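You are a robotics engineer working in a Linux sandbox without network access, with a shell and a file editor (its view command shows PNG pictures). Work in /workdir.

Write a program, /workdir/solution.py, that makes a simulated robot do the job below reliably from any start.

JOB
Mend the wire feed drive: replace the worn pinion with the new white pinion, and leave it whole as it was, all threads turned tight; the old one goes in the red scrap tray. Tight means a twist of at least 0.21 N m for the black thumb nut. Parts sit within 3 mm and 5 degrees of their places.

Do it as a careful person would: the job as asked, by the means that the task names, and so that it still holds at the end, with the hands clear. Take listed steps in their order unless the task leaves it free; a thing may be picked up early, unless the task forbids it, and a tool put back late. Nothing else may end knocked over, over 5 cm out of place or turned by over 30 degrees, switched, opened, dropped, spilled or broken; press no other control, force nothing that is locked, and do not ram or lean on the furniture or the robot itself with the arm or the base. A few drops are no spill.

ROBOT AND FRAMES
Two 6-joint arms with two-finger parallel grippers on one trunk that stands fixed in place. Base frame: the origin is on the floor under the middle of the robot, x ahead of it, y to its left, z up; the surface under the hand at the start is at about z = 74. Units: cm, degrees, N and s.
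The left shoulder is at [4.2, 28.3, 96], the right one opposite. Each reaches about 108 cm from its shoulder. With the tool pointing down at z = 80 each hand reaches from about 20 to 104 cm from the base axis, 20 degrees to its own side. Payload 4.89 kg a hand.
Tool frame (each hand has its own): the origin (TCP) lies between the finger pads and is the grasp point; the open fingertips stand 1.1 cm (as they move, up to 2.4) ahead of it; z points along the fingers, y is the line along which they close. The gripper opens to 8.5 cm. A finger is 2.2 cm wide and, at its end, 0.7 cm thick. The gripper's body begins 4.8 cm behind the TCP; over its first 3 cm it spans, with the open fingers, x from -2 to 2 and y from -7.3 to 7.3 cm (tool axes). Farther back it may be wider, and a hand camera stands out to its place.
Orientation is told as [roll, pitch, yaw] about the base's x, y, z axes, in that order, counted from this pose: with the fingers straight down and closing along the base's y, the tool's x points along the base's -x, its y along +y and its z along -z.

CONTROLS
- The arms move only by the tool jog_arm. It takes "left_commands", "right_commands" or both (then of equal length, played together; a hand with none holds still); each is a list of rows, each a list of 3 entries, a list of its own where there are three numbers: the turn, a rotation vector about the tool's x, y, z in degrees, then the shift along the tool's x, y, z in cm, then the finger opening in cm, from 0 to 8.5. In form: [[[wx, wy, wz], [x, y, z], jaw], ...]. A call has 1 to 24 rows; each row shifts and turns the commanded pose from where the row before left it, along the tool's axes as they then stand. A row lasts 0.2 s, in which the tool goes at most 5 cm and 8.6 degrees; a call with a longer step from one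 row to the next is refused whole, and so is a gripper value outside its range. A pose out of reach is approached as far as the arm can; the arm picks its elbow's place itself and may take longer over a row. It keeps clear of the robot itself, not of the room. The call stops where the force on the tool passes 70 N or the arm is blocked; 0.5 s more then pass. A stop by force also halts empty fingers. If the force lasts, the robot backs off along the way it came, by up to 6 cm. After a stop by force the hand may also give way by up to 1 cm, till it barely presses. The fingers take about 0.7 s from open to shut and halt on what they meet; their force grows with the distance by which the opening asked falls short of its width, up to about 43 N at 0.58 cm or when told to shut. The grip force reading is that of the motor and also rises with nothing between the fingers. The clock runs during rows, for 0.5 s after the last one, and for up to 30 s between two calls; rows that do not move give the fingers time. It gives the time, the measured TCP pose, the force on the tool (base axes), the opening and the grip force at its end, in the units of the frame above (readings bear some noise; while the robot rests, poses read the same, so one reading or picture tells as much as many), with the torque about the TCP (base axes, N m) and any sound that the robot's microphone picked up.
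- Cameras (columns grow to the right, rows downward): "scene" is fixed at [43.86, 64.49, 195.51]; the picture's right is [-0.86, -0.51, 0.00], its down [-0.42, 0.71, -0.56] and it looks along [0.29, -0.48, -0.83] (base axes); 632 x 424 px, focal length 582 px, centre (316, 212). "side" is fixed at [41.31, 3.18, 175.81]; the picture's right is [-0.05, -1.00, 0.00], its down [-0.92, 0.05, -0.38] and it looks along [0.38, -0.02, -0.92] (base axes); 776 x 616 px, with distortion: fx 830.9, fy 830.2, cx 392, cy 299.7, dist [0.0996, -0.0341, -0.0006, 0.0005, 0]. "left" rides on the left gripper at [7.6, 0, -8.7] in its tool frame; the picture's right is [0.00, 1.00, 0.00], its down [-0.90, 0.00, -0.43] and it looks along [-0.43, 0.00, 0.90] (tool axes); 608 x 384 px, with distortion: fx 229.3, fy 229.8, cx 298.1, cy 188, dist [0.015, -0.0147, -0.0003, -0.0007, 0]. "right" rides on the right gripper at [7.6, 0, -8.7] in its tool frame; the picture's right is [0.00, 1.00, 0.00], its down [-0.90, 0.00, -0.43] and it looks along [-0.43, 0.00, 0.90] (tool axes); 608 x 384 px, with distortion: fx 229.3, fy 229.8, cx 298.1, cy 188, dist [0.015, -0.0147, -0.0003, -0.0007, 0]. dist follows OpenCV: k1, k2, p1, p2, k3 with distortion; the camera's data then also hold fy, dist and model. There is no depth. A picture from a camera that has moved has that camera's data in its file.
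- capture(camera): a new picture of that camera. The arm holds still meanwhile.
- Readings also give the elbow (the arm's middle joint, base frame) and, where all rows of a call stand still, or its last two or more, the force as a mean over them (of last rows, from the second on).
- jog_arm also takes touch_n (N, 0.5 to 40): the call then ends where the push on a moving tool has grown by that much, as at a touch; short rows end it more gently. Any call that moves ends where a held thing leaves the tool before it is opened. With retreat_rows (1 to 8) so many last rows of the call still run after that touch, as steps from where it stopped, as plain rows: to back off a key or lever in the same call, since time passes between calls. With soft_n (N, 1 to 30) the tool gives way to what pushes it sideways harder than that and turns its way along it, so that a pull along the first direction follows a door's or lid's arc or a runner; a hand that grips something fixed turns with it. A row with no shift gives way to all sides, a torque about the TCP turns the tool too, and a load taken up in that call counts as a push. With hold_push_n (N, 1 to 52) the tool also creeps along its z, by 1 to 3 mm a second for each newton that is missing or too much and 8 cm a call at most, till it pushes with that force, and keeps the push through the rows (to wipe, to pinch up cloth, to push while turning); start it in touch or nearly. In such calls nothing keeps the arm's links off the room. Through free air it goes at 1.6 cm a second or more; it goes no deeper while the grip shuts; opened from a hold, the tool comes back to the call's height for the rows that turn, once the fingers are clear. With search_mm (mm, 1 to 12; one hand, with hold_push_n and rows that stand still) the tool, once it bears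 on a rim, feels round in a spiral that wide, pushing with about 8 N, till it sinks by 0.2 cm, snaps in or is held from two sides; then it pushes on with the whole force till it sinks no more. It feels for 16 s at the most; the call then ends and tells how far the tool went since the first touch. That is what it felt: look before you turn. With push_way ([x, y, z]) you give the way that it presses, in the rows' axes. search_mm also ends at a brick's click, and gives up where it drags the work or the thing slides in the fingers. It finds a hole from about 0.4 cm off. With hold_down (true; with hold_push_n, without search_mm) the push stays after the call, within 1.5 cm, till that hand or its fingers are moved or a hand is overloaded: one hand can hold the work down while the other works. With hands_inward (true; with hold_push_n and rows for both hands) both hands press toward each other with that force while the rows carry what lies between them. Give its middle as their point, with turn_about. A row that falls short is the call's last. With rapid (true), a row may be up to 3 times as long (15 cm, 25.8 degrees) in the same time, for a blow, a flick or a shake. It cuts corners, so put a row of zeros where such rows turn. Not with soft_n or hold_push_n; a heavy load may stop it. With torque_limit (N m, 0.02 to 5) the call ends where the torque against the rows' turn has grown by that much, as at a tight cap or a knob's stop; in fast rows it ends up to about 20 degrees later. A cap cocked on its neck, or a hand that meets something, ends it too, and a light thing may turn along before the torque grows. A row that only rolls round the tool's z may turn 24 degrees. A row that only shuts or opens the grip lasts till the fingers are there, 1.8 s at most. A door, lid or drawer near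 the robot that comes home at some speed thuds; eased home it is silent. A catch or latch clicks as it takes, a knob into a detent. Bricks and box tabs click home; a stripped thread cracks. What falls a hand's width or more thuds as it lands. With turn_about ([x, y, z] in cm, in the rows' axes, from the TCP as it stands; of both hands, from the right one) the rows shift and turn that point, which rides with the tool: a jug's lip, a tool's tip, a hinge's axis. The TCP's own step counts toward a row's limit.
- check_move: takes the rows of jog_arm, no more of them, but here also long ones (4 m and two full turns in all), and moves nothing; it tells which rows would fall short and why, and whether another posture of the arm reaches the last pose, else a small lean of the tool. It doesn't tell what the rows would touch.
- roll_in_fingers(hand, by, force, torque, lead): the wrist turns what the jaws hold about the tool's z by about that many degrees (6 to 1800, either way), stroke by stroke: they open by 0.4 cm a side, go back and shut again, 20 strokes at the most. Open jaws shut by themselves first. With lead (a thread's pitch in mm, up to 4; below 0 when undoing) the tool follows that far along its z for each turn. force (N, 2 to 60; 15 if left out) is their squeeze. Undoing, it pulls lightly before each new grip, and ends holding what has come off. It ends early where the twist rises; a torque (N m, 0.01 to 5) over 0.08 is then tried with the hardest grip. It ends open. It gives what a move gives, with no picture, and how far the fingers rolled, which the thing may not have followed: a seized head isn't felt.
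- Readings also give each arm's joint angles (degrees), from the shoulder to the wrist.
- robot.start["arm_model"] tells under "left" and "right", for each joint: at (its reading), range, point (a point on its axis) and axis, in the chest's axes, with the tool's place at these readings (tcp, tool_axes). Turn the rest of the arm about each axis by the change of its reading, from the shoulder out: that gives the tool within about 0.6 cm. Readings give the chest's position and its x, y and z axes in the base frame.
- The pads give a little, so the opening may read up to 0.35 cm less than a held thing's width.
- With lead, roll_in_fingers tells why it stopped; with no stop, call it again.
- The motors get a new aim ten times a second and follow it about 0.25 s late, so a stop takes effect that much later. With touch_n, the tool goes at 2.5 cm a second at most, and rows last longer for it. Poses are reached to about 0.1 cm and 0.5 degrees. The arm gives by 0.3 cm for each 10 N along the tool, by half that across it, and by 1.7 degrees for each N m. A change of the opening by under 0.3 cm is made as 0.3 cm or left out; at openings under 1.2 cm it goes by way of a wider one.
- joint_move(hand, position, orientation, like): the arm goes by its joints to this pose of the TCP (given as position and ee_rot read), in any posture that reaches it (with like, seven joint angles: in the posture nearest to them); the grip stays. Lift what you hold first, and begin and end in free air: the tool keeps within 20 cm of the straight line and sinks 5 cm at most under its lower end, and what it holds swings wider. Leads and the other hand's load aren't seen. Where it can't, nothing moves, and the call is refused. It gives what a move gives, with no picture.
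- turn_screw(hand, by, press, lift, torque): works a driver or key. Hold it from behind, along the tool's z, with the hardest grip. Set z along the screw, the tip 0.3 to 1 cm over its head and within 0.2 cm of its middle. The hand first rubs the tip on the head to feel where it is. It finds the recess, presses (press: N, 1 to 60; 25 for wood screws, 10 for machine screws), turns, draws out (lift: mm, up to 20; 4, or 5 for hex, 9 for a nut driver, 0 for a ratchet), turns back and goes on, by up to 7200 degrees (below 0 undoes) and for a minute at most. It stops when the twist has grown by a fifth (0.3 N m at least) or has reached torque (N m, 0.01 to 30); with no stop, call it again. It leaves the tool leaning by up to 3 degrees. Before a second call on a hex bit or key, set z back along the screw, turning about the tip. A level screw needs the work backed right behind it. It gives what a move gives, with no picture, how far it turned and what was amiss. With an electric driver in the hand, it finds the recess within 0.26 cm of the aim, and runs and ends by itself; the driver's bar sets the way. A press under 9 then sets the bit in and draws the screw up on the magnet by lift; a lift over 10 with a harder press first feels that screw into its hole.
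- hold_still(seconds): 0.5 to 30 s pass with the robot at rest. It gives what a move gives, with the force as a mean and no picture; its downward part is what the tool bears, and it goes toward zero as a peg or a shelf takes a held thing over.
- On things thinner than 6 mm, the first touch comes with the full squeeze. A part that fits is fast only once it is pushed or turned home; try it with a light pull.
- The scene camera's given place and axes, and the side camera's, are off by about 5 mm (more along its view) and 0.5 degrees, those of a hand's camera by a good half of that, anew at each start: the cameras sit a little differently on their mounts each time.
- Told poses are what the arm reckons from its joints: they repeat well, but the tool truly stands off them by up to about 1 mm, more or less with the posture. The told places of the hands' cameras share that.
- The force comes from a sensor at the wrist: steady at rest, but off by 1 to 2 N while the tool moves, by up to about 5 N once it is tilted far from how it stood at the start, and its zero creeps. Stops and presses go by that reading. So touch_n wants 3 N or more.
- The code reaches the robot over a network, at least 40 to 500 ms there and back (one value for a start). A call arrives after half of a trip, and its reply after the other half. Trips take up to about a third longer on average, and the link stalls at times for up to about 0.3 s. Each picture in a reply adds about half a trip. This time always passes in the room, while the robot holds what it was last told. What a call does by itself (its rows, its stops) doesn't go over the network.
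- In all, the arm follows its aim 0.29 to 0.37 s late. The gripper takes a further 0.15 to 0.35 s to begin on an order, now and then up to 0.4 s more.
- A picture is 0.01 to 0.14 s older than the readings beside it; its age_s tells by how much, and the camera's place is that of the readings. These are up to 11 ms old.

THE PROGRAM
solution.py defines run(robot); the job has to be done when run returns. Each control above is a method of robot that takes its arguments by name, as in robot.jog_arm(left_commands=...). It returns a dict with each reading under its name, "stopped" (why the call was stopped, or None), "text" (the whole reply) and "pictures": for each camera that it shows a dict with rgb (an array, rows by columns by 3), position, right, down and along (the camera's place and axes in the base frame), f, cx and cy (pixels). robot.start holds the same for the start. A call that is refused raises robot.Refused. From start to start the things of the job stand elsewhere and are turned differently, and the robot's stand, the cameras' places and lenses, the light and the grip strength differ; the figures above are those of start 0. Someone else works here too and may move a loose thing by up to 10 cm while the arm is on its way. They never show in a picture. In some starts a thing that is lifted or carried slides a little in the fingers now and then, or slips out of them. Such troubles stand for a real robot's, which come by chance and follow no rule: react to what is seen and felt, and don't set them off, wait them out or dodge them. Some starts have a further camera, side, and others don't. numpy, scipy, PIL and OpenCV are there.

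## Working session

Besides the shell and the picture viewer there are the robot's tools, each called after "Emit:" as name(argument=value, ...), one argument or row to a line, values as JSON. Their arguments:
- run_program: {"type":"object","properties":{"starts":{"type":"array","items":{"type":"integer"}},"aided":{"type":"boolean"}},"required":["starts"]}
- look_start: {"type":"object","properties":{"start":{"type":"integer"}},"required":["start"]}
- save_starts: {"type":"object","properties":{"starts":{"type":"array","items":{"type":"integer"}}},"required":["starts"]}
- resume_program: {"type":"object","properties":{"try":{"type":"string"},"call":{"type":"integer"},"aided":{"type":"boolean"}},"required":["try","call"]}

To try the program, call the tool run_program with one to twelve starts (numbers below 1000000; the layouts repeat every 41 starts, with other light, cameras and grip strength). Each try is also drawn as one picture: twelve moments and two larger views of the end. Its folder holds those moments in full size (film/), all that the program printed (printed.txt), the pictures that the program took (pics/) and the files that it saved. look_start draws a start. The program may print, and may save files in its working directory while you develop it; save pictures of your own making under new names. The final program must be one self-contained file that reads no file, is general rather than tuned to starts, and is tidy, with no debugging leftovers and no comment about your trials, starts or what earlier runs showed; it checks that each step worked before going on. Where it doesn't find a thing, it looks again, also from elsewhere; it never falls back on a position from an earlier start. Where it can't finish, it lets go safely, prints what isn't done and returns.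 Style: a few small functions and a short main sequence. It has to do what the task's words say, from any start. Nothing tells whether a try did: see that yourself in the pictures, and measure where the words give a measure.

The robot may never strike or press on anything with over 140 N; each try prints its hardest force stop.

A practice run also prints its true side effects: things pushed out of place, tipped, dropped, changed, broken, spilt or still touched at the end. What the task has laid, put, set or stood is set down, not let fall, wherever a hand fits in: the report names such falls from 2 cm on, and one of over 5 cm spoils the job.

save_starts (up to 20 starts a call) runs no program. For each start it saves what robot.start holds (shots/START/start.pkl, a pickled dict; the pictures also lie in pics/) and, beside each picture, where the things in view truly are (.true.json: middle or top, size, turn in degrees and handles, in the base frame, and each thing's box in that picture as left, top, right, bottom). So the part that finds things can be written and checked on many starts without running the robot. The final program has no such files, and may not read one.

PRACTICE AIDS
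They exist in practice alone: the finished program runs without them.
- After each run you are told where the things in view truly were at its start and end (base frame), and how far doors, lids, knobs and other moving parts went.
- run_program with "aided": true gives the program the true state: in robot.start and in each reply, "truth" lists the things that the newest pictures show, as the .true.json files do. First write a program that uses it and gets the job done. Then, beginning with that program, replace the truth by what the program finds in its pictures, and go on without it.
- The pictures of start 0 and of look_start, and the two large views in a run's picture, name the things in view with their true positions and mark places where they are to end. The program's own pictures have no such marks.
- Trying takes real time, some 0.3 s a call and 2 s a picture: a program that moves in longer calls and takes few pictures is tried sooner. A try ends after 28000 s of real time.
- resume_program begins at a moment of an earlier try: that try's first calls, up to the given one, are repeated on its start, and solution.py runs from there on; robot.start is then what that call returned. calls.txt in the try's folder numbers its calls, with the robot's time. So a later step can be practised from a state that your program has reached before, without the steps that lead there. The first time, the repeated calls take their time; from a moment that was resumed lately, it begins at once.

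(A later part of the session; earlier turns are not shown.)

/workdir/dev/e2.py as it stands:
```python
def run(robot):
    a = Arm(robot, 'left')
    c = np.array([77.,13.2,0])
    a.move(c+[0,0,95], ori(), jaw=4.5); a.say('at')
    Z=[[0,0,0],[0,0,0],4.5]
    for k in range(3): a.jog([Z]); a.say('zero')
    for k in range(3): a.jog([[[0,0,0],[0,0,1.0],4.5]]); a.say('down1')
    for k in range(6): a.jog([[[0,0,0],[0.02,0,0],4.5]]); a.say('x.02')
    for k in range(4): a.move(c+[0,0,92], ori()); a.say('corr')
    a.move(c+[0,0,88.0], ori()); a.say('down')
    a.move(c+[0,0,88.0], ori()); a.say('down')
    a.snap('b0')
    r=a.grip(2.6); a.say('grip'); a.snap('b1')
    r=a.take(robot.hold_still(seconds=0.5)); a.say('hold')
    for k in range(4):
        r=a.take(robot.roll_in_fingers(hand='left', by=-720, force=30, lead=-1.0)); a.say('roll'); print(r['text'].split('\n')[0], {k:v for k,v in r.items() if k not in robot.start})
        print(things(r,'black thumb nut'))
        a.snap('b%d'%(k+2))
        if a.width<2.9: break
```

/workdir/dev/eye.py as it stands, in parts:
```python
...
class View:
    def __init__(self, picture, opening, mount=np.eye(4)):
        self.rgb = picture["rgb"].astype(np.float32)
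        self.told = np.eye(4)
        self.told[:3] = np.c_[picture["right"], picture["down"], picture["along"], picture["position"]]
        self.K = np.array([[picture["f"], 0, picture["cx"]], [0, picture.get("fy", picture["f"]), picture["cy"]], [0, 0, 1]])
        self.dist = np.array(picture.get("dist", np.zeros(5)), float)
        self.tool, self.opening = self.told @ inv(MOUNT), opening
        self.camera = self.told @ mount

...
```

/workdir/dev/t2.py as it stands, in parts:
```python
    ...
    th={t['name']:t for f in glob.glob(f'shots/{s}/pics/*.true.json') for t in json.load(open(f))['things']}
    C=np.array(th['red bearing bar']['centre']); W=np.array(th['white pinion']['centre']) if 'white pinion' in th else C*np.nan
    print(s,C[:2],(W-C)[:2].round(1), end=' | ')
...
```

```bash
cd /workdir && cat > src/0_head.py <<'EOF'
"""Mends the wire feed drive: strips it, scraps the worn pinion and builds it up with the white one.

Units are cm, degrees and N. Poses are 4 x 4 matrices, in the base frame unless told otherwise.
Things are found by their colour and then placed exactly by fitting their edges to a hand's picture.
"""
from dataclasses import dataclass, replace
from itertools import product

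import cv2
import numpy as np
from numpy.linalg import inv, norm
from scipy.spatial.transform import Rotation

EOF
cat > src/a_eye.py <<'EOF'
# ------------------------------------------------------------------ geometry

DOWN = np.diag([-1.0, 1.0, -1.0, 1.0])


def pose(x=0.0, y=0.0, z=0.0, roll=0.0, pitch=0.0, yaw=0.0):
    T = np.eye(4)
    T[:3, :3] = Rotation.from_euler("xyz", [roll, pitch, yaw], degrees=True).as_matrix()
    T[:3, 3] = x, y, z
    return T


def numbers(T):
    """The six numbers that pose() takes."""
    return np.r_[T[:3, 3], Rotation.from_matrix(T[:3, :3]).as_euler("xyz", degrees=True)]


def apply(T, points):
    return np.asarray(points, float) @ T[:3, :3].T + T[:3, 3]


def apart(A, B):
    """The level distance between two poses."""
    return norm(A[:2, 3] - B[:2, 3])


def disc(r, z0, z1, x=0.0, y=0.0):
    """A shape is a list of upright discs and boxes; those without height are mere markings."""
    return True, np.array([x, y, (z0 + z1) / 2]), np.array([r, r, (z1 - z0) / 2])


def box(half_x, half_y, z0, z1, x=0.0, y=0.0):
    return False, np.array([x, y, (z0 + z1) / 2]), np.array([half_x, half_y, (z1 - z0) / 2])


def solids(shape):
    return [piece for piece in shape if piece[2][2] > 0]


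def entry(shape, origin, rays, margin):
    """Where each ray first enters the shape, in ray lengths (inf: never)."""
    first = np.full(len(rays), np.inf)
    rays = np.where(np.abs(rays) < 1e-9, 1e-9, rays)
    for is_round, centre, half in solids(shape):
        start, half = origin - centre, half + margin
        ends = np.stack([(-half - start) / rays, (half - start) / rays])
        near, far = ends.min(0).max(1), ends.max(0).min(1)
        if is_round:
            a, b = (rays[:, :2] ** 2).sum(1), rays[:, :2] @ start[:2]
            root = b * b - a * (start[:2] @ start[:2] - half[0] ** 2)
            chord = np.sqrt(np.maximum(root, 0))
            near = np.maximum(near, (-b - chord) / a)
            far = np.where(root > 0, np.minimum(far, (chord - b) / a), -1)
        first = np.where((near < far) & (near > 0), np.minimum(first, near), first)
    return first


def edges(shape, eye=(99, 0, 0)):
    """Points on the shape's edges and outlines, with their tangents, for an eye in its frame."""
    points, tangents, lines = [], [], []
    for is_round, centre, half in shape:
        up = half * [0, 0, 1]
        faces = [centre - up, centre + up] if half[2] else [centre]
        if is_round:
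            a = np.linspace(0, 2 * np.pi, int(np.clip(half[0] * 32, 16, 64)), endpoint=False)
            points += [face + half[0] * np.c_[np.cos(a), np.sin(a), 0 * a] for face in faces]
            tangents += [np.c_[-np.sin(a), np.cos(a), 0 * a]] * len(faces)
            x, y, _ = eye - centre
            a = np.arctan2(y, x) + np.array([-1, 1]) * np.arccos(half[0] / max(half[0], np.hypot(x, y)))
            corners = half[0] * np.c_[np.cos(a), np.sin(a), 0 * a]
        else:
            corners = half * [[1, 1, 0], [1, -1, 0], [-1, -1, 0], [-1, 1, 0]]
            lines += [(face + corners[k], face + corners[k - 1]) for face in faces for k in range(4)]
        lines += [(faces[0] + corner, faces[1] + corner) for corner in corners if half[2]]
    for a, b in lines:
        n = int(np.clip(norm(b - a) / 0.2, 2, 30))
        points.append(a + np.linspace(0.1, 0.9, n)[:, None] * (b - a))
        tangents.append(np.tile((b - a) / norm(b - a), (n, 1)))
    return np.vstack(points), np.vstack(tangents)


def distance(shape, points):
    """How near the points come to the shape; below zero inside it."""
    nearest = np.inf
    for is_round, centre, half in solids(shape):
        out = np.abs(points - centre)
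        out = np.c_[norm(out[:, :2], axis=1), out[:, 2]] - half[1:] if is_round else out - half
        nearest = min(nearest, (norm(np.maximum(out, 0), axis=1) + np.minimum(out.max(1), 0)).min())
    return nearest


def gap(body, others):
    """The least gap between a body and the others. A body is a pair of shape and pose."""
    return min(distance(shape, apply(inv(T) @ U, edges(solids(other))[0]))
               for each in others for (shape, T), (other, U) in ((body, each), (each, body)))


def gripper(opening):
    """The fingers, the palm and the camera in the tool's frame, a little oversize."""
    tip = np.sqrt(5.715 ** 2 - (opening / 2 - 0.48) ** 2) - 3.35
    shape = [box(3.8, 3.8, -16, -6.6), box(2.2, 3.0, -12, -6.6, x=7.6)]
    for side in (-1, 1):
        shape += [box(1.15, 0.42, tip - 3.8, tip, y=side * (opening / 2 + 0.33)),
                  box(0.9, 0.5, tip - 4, tip - 0.7, y=side * (opening / 2 + 1.0)),
                  box(1.8, 1.0, -8, tip - 3.7, y=side * (opening / 2 + 1.05)),
                  box(1.6, 2.1, -8, tip - 4.7, y=side * (opening / 2 + 2.8))]
    return shape


# -------------------------------------------------------------------- seeing

MAT = np.array([64.0, 100.0, 84.0])


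def colour_masks(rgb):
    """Which pixels show which colour, with the light's cast taken out by way of the green mat."""
    rgb = cv2.GaussianBlur(rgb, (0, 0), 0.9) + 1
    hue, sat, _ = cv2.split(cv2.cvtColor(rgb, cv2.COLOR_RGB2HSV))
    green = rgb[(np.abs(hue - 145) < 45) & (sat > 0.18)]
    if len(green) > 2000:
        rgb = (rgb * MAT / MAT[1] / np.median(green / green[:, 1:2], axis=0)).astype(np.float32)
    hue, sat, value = cv2.split(cv2.cvtColor(rgb, cv2.COLOR_RGB2HSV))

    def tinted(middle, span, least):
        return (np.abs((hue - middle + 180) % 360 - 180) < span) & (sat > least)

    mat = tinted(154, 24, 0.22)
    weight = mat + 1e-3
    light = cv2.blur(np.where(mat, value, np.median(value)) * weight, (61, 61)) / cv2.blur(weight, (61, 61))
    brown = tinted(24, 12, 0.3)
    return {"mat": mat, "red": tinted(-2, 14, 0.5), "brass": tinted(47, 14, 0.4), "brown": brown,
            "blue": tinted(222, 20, 0.35), "steel": (sat < 0.2) | brown,
            "black": ~mat & (sat < 0.35) & (value < 0.95 * light), "white": (sat < 0.2) & (value > 1.1 * light)}


class View:
    """One picture of a hand's camera, with the hand that stands in it."""

    def __init__(self, picture, tool, opening, correction):
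        self.rgb = picture["rgb"].astype(np.float32)
        self.size = np.array(self.rgb.shape[1::-1])
        self.colours = colour_masks(self.rgb)
        self.lens = np.array([[picture["f"], 0, picture["cx"]],
                              [0, picture.get("fy", picture["f"]), picture["cy"]], [0, 0, 1]])
        self.distortion = np.array(picture.get("dist", np.zeros(5)), float)
        told = np.eye(4)
        told[:3] = np.c_[picture["right"], picture["down"], picture["along"], picture["position"]]
        self.camera = told @ correction
        self.eye = self.camera[:3, 3]
        self.hand = (gripper(opening), tool)

    def project(self, points):
        seen = apply(inv(self.camera), points)
        x, y = (seen[:, :2] / np.maximum(seen[:, 2:], 1e-3)).T
        k1, k2, p1, p2, k3 = self.distortion
        r2 = np.minimum(x * x + y * y, 3.0)
        k = 1 + r2 * (k1 + r2 * (k2 + r2 * k3))
        x, y = x * k + 2 * p1 * x * y + p2 * (r2 + 2 * x * x), y * k + p1 * (r2 + 2 * y * y) + 2 * p2 * x * y
        return np.c_[x, y, np.ones(len(x))] @ self.lens[:2].T

    def rays(self, pixels):
        flat = cv2.undistortPoints(np.asarray(pixels, float).reshape(-1, 1, 2), self.lens, self.distortion)[:, 0]
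        return np.c_[flat, np.ones(len(flat))] @ self.camera[:3, :3].T

    def depth(self, bodies, rays, margin=0.0):
        """Where the rays first meet one of the bodies."""
        return np.min([entry(shape, apply(inv(T), self.eye), rays @ T[:3, :3], margin) for shape, T in bodies], axis=0)

    def shows(self, points, bodies):
        """Which of the points lie in the picture, hidden neither by the hand nor by the bodies."""
        pixels = self.project(points)
        inside = ((pixels > 6) & (pixels < self.size - 6)).all(1)
        return inside & (self.depth([self.hand, *bodies], points - self.eye, -0.02) > 0.999)

    def sample(self, image, points):
        at = self.project(points).astype(np.float32)
        return cv2.remap(image.astype(np.float32), at[:, :1], at[:, 1:], cv2.INTER_LINEAR)[:, 0]

    def patches(self, colour, z, bridge=0.3):
        """The patches of a colour as rectangles at height z: (pose with y along its length, length, width)."""
        size = max(1, int(bridge * self.lens[0, 0] / (self.eye[2] - z))) | 1
        mask = cv2.morphologyEx(self.colours[colour].astype(np.uint8), cv2.MORPH_OPEN, np.ones((3, 3)))
        mask = cv2.morphologyEx(mask, cv2.MORPH_CLOSE, cv2.getStructuringElement(cv2.MORPH_ELLIPSE, (size, size)))
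        for outline in cv2.findContours(mask, cv2.RETR_CCOMP, cv2.CHAIN_APPROX_NONE)[0]:
            rays = self.rays(outline)
            if cv2.contourArea(outline, True) < -20 and rays[:, 2].max() < -0.2:
                flat = self.eye[:2] + rays[:, :2] * (z - self.eye[2]) / rays[:, 2:]
                (x, y), sides, angle = cv2.minAreaRect(flat.astype(np.float32))
                yield pose(x, y, z, yaw=angle - 90 * (sides[0] > sides[1])), max(sides), min(sides)

    def match(self, shape, T, others, reach):
        """The shape's visible edge points, where the picture has them (pixels, normals) and how clearly (0 to 1)."""
        points, tangents = edges(shape, apply(inv(T), self.eye))
        pixels = self.project(apply(T, points))
        along = self.project(apply(T, points + 0.01 * tangents)) - pixels
        keep = self.shows(apply(T, points), [(shape, T), *others]) & (norm(along, axis=1) > 0.01)
        points, pixels, along = points[keep], pixels[keep], along[keep]
        normals = along[:, ::-1] * [1, -1] / norm(along, axis=1)[:, None]
        if not keep.any():
            return points, pixels, normals, np.zeros(0)
        offsets = np.arange(-reach - 1, reach + 1.01, 0.5)
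        at = (pixels[:, None] + offsets[:, None] * normals[:, None]).astype(np.float32)
        colour = cv2.remap(self.rgb, at[..., 0], at[..., 1], cv2.INTER_CUBIC, borderMode=cv2.BORDER_REPLICATE)
        step = norm(colour[:, 2:] - colour[:, :-2], axis=2)
        peak = (step[:, 1:-1] >= step[:, :-2]) & (step[:, 1:-1] > step[:, 2:])
        best = (peak * np.sqrt(step[:, 1:-1]) * np.exp(-(offsets[2:-2] / (1.2 * reach)) ** 2)).argmax(1)
        rows = np.arange(len(best))
        a, b, c = (step[rows, best + k] for k in range(3))
        offset = offsets[2 + best] + 0.25 * np.clip((a - c) / (a - 2 * b + c - 1e-6), -1, 1)
        clarity = peak[rows, best] * b / np.sqrt(colour[rows, best + 2].mean(1).clip(0) + 15) / 2
        return points, pixels + offset[:, None] * normals, normals, np.minimum(clarity, 1) ** 2


def fit(views, shape, start, spread, reaches, others=()):
    """Fits a shape's edges to the views; gives its pose, the camera's correction and how much of it was found.

    spread tells how far off the start may be: six numbers for the pose (own frame), then six for the camera.
    reaches tells, round by round, how many pixels far an edge is looked for.
    """
    spread = np.r_[spread, np.zeros(12 - len(spread))]
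    free, x = np.flatnonzero(spread), np.zeros(12)

    def placed(view, x):
        return view.camera @ inv(view.camera @ pose(*x[6:])) @ start @ pose(*x[:6])

    for reach in reaches:
        normal, pull = np.diag(spread[free] ** -2.0), -x[free] / spread[free] ** 2
        found = []
        for view in views:
            points, pixels, normals, clarity = view.match(shape, placed(view, x), others, reach)

            def misses(x):
                return ((pixels - view.project(apply(placed(view, x), points))) * normals).sum(1)

            miss = misses(x)
            slopes = np.array([(miss - misses(x + 1e-4 * np.eye(12)[k])) / 1e-4 for k in free])
            weight = clarity / (1 + (miss / (0.35 * reach)) ** 2) / reach ** 2
            normal, pull = normal + (slopes * weight) @ slopes.T, pull + slopes @ (weight * miss)
            found += list(clarity * np.exp(-(miss / 1.2) ** 2))
        x[free] += np.linalg.solve(normal, pull)
    return start @ pose(*x[:6]), pose(*x[6:]), np.array(found)


EOF
cat > src/b_things.py <<'EOF'
# ---------------------------------------------------------------- the things

# The drive's frame lies on the table under the pinion's shaft, with x toward the motor.
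FRAME = [box(6.73, 9.7, 0, 7.07, x=2.17)] + [
    piece for s in (-1, 1) for piece in (
        disc(1.51, 7.8, 9.11, 6.72, 3.81 * s), box(0.83, 0.83, 7, 9.39, 2.07, 8.14 * s),
        disc(0.49, 7.09, 7.09, -3.61, 8.83 * s), disc(0.49, 7.09, 7.09, 8.03, 8.83 * s))]
FITTINGS = [disc(0.33, 7, 9.9), box(1.1, 1.0, 7, 8, x=3.45), box(0.55, 0.32, 8, 9.9, x=3.45),
            box(4.2, 2.7, 0, 6, x=13)] + [
    piece for s in (-1, 1) for piece in (
        disc(1.7, 7, 7.85, y=3.2 * s), disc(0.62, 7, 10.3, y=3.2 * s), disc(0.36, 7, 12.8, y=3.2 * s))]
CARD = [box(2, 40, 0, 28, x=22)]
TRAY = [box(5, 7, 0, 3)]
PLATE_TOP, BAR_TOP, TRAY_FLOOR = 7.0, 11.4, 0.4


@dataclass(eq=False)
class Part:
    """A loose part. Its frame lies in its underside, on the axis of its bore."""
    name: str
    colour: str
    shape: list
    seat: np.ndarray            # its place in the drive's frame
    travel: float               # how far it slides on its post
    grip: np.ndarray            # the tool's pose in its frame
    width: float                # between the fingers
    opening: float              # of the fingers as they come
    turns: tuple = tuple(range(0, 360, 30))     # about its axis, that leave it as it is
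    pose: np.ndarray = None     # where it was last known to be
    seated: bool = True
    parking: np.ndarray = None

    @property
    def body(self):
        return self.shape, self.pose

    @property
    def height(self):
        return max(centre[2] + half[2] for _, centre, half in self.shape)


def make_parts():
    """The drive's parts in the order in which they come off, and the new pinion."""
    nut = Part("thumb nut", "black", [disc(1.38, 0.42, 1.57), disc(0.9, 0, 0.42), disc(0.41, 1.57, 1.57)],
               pose(z=BAR_TOP), 1.3, pose(z=2.62) @ DOWN, 2.7, 3.8)
    bar = Part("bearing bar", "red", [box(1.5, 5.2, 0, 1), disc(0.46, 1, 1, y=-3.2), disc(0.46, 1, 1, y=3.2)],
               pose(z=10.4), 2.6, pose(z=2.52, yaw=90) @ DOWN, 3.0, 4.5, (0, 180))
    roller = Part("feed roller", "steel", [disc(1.96, 0, 1.42), disc(1.16, 1.42, 2.43), disc(0.72, 2.43, 2.43),
                                           disc(1.45, 1.42, 1.42), disc(1.73, 1.42, 1.42)],
                  pose(z=7.9), 4.9, pose(z=3.88, yaw=90) @ DOWN, 2.28, 3.6)
    guide = Part("wire guide", "brass", [box(1.14, 0.9, 0, 2.33), box(0.59, 0.89, 0, 1.0, x=-1.73),
                                         box(0.68, 0.43, 2.33, 2.33)],
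                 pose(3.45, 0, 8.0), 2.3, pose(z=3.0) @ DOWN, 1.82, 3.0, (0,))
    cap = Part("cap", "blue", [disc(0.91, 0, 1.23)], pose(z=9.0), 1.2, pose(z=2.52, yaw=90) @ DOWN, 1.88, 2.8)
    worn = Part("worn pinion", "brown", [disc(1.42, 0, 0.8), disc(0.92, 0.8, 1.9), disc(0.42, 1.9, 1.9)],
                pose(z=7.1), 2.8, pose(z=3.32, yaw=90) @ DOWN, 1.85, 2.8, tuple(range(0, 360, 24)))

    def pair(part):
        return [replace(part, name=f"{side} {part.name}", seat=pose(y=y) @ part.seat)
                for side, y in (("right", -3.2), ("left", 3.2))]

    return [*pair(nut), bar, *pair(roller), guide, cap, worn], replace(worn, name="white pinion", colour="white", seated=False)


class Bench:
    """What is known of the table: the drive's pose, the tray's and the parts'."""

    def __init__(self, parts):
        self.parts, self.drive, self.tray = parts, None, None

    @property
    def table(self):
        return TABLE if self.drive is None else self.drive[2, 3]

    def bodies(self, but=None):
        return [(FRAME + FITTINGS, self.drive)] + [p.body for p in self.parts if p is not but and p.pose is not None]

    def obstacles(self, but):
        tray = [] if self.tray is None else [(TRAY, self.tray)]
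        return self.bodies(but) + tray + [(CARD, self.drive)]

    def over_drive(self, T, margin=0.0):
        return distance(FRAME[:1], apply(inv(self.drive), [T[:3, 3]]) * [1, 1, 0]) <= margin


def whole_drive(parts):
    """The shape that the assembled drive shows from above."""
    shown = [p for p in parts if p.colour in ("black", "red", "brass")]
    return FRAME + [(is_round, apply(p.seat, centre), half) for p in shown for is_round, centre, half in p.shape]


EOF
cat > dev/lib.py <<'EOF'
import sys,glob,pickle,os,json
os.environ['OMP_NUM_THREADS']='1'; os.environ['OPENBLAS_NUM_THREADS']='1'
sys.path.insert(0,'/workdir/dev')
for _f in sorted(glob.glob('/workdir/src/[0a-y]_*.py')): exec(compile(open(_f).read(),_f,'exec'))
np.set_printoptions(precision=3,suppress=True,linewidth=200)
def load(f, corr=np.eye(4)):
    p=pickle.load(open(f,'rb')); T=np.eye(4); T[:3,:3]=p['R']; T[:3,3]=p['p']
    v=View(p,T,p['width'],corr); v.truth=p.get('truth'); v.name=f; return v
def overlay(v, bodies, crop=None, sc=4, others=(), gain=1, text=''):
    im=np.clip(v.rgb*gain,0,255).astype(np.uint8)
    x0,y0,x1,y1=crop or (0,0,im.shape[1],im.shape[0])
    im=cv2.resize(im[y0:y1,x0:x1],None,fx=sc,fy=sc,interpolation=cv2.INTER_CUBIC)
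    for k,(shape,T) in enumerate(bodies):
        pts=v.match(shape,T,[b for j,b in enumerate(bodies) if j!=k]+list(others),1)[0]
        for u in v.project(apply(T,pts)): cv2.circle(im,(int(round((u[0]-x0+.5)*sc-.5)),int(round((u[1]-y0+.5)*sc-.5))),1,(255,0,255),-1)
    cv2.putText(im,text,(3,14),0,.45,(255,255,0))
    return im
def around(v,T,r=40):
    c=np.clip(v.project(apply(T,[[0,0,1]]))[0].astype(int),r,v.size-r); return (c[0]-r,c[1]-r,c[0]+r,c[1]+r)
def tile(ims, cols, out):
    h=max(i.shape[0] for i in ims); w=max(i.shape[1] for i in ims)
    M=np.zeros((-(-len(ims)//cols)*h,cols*w,3),np.uint8)
    for k,i in enumerate(ims): M[(k//cols)*h:(k//cols)*h+i.shape[0],(k%cols)*w:(k%cols)*w+i.shape[1]]=i
    cv2.imwrite(out,M[...,::-1])
def labels(v):
    im=np.full(v.rgb.shape,(255,0,255),np.uint8)
    for k,c in dict(mat=(0,110,0),steel=(128,128,128),black=(0,0,0),white=(255,255,255),red=(255,0,0),brass=(255,220,0),brown=(150,70,0),blue=(0,0,255)).items(): im[v.colours[k]]=c
    return im
EOF
cat > dev/t4.py <<'EOF'
from lib import *
ims=[]
for f in ('010_start33/s0','010_start29/s1','010_start3/c1','007_start0/bare_t90','007_start0/worn_table','006_start0/thumb0_table'):
    v=load(f'runs/{f}.pkl'); ims+=[v.rgb.astype(np.uint8),labels(v)]
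tile(ims,4,'v/a.png')
EOF
python dev/t4.py
```

```text
(no output)
```

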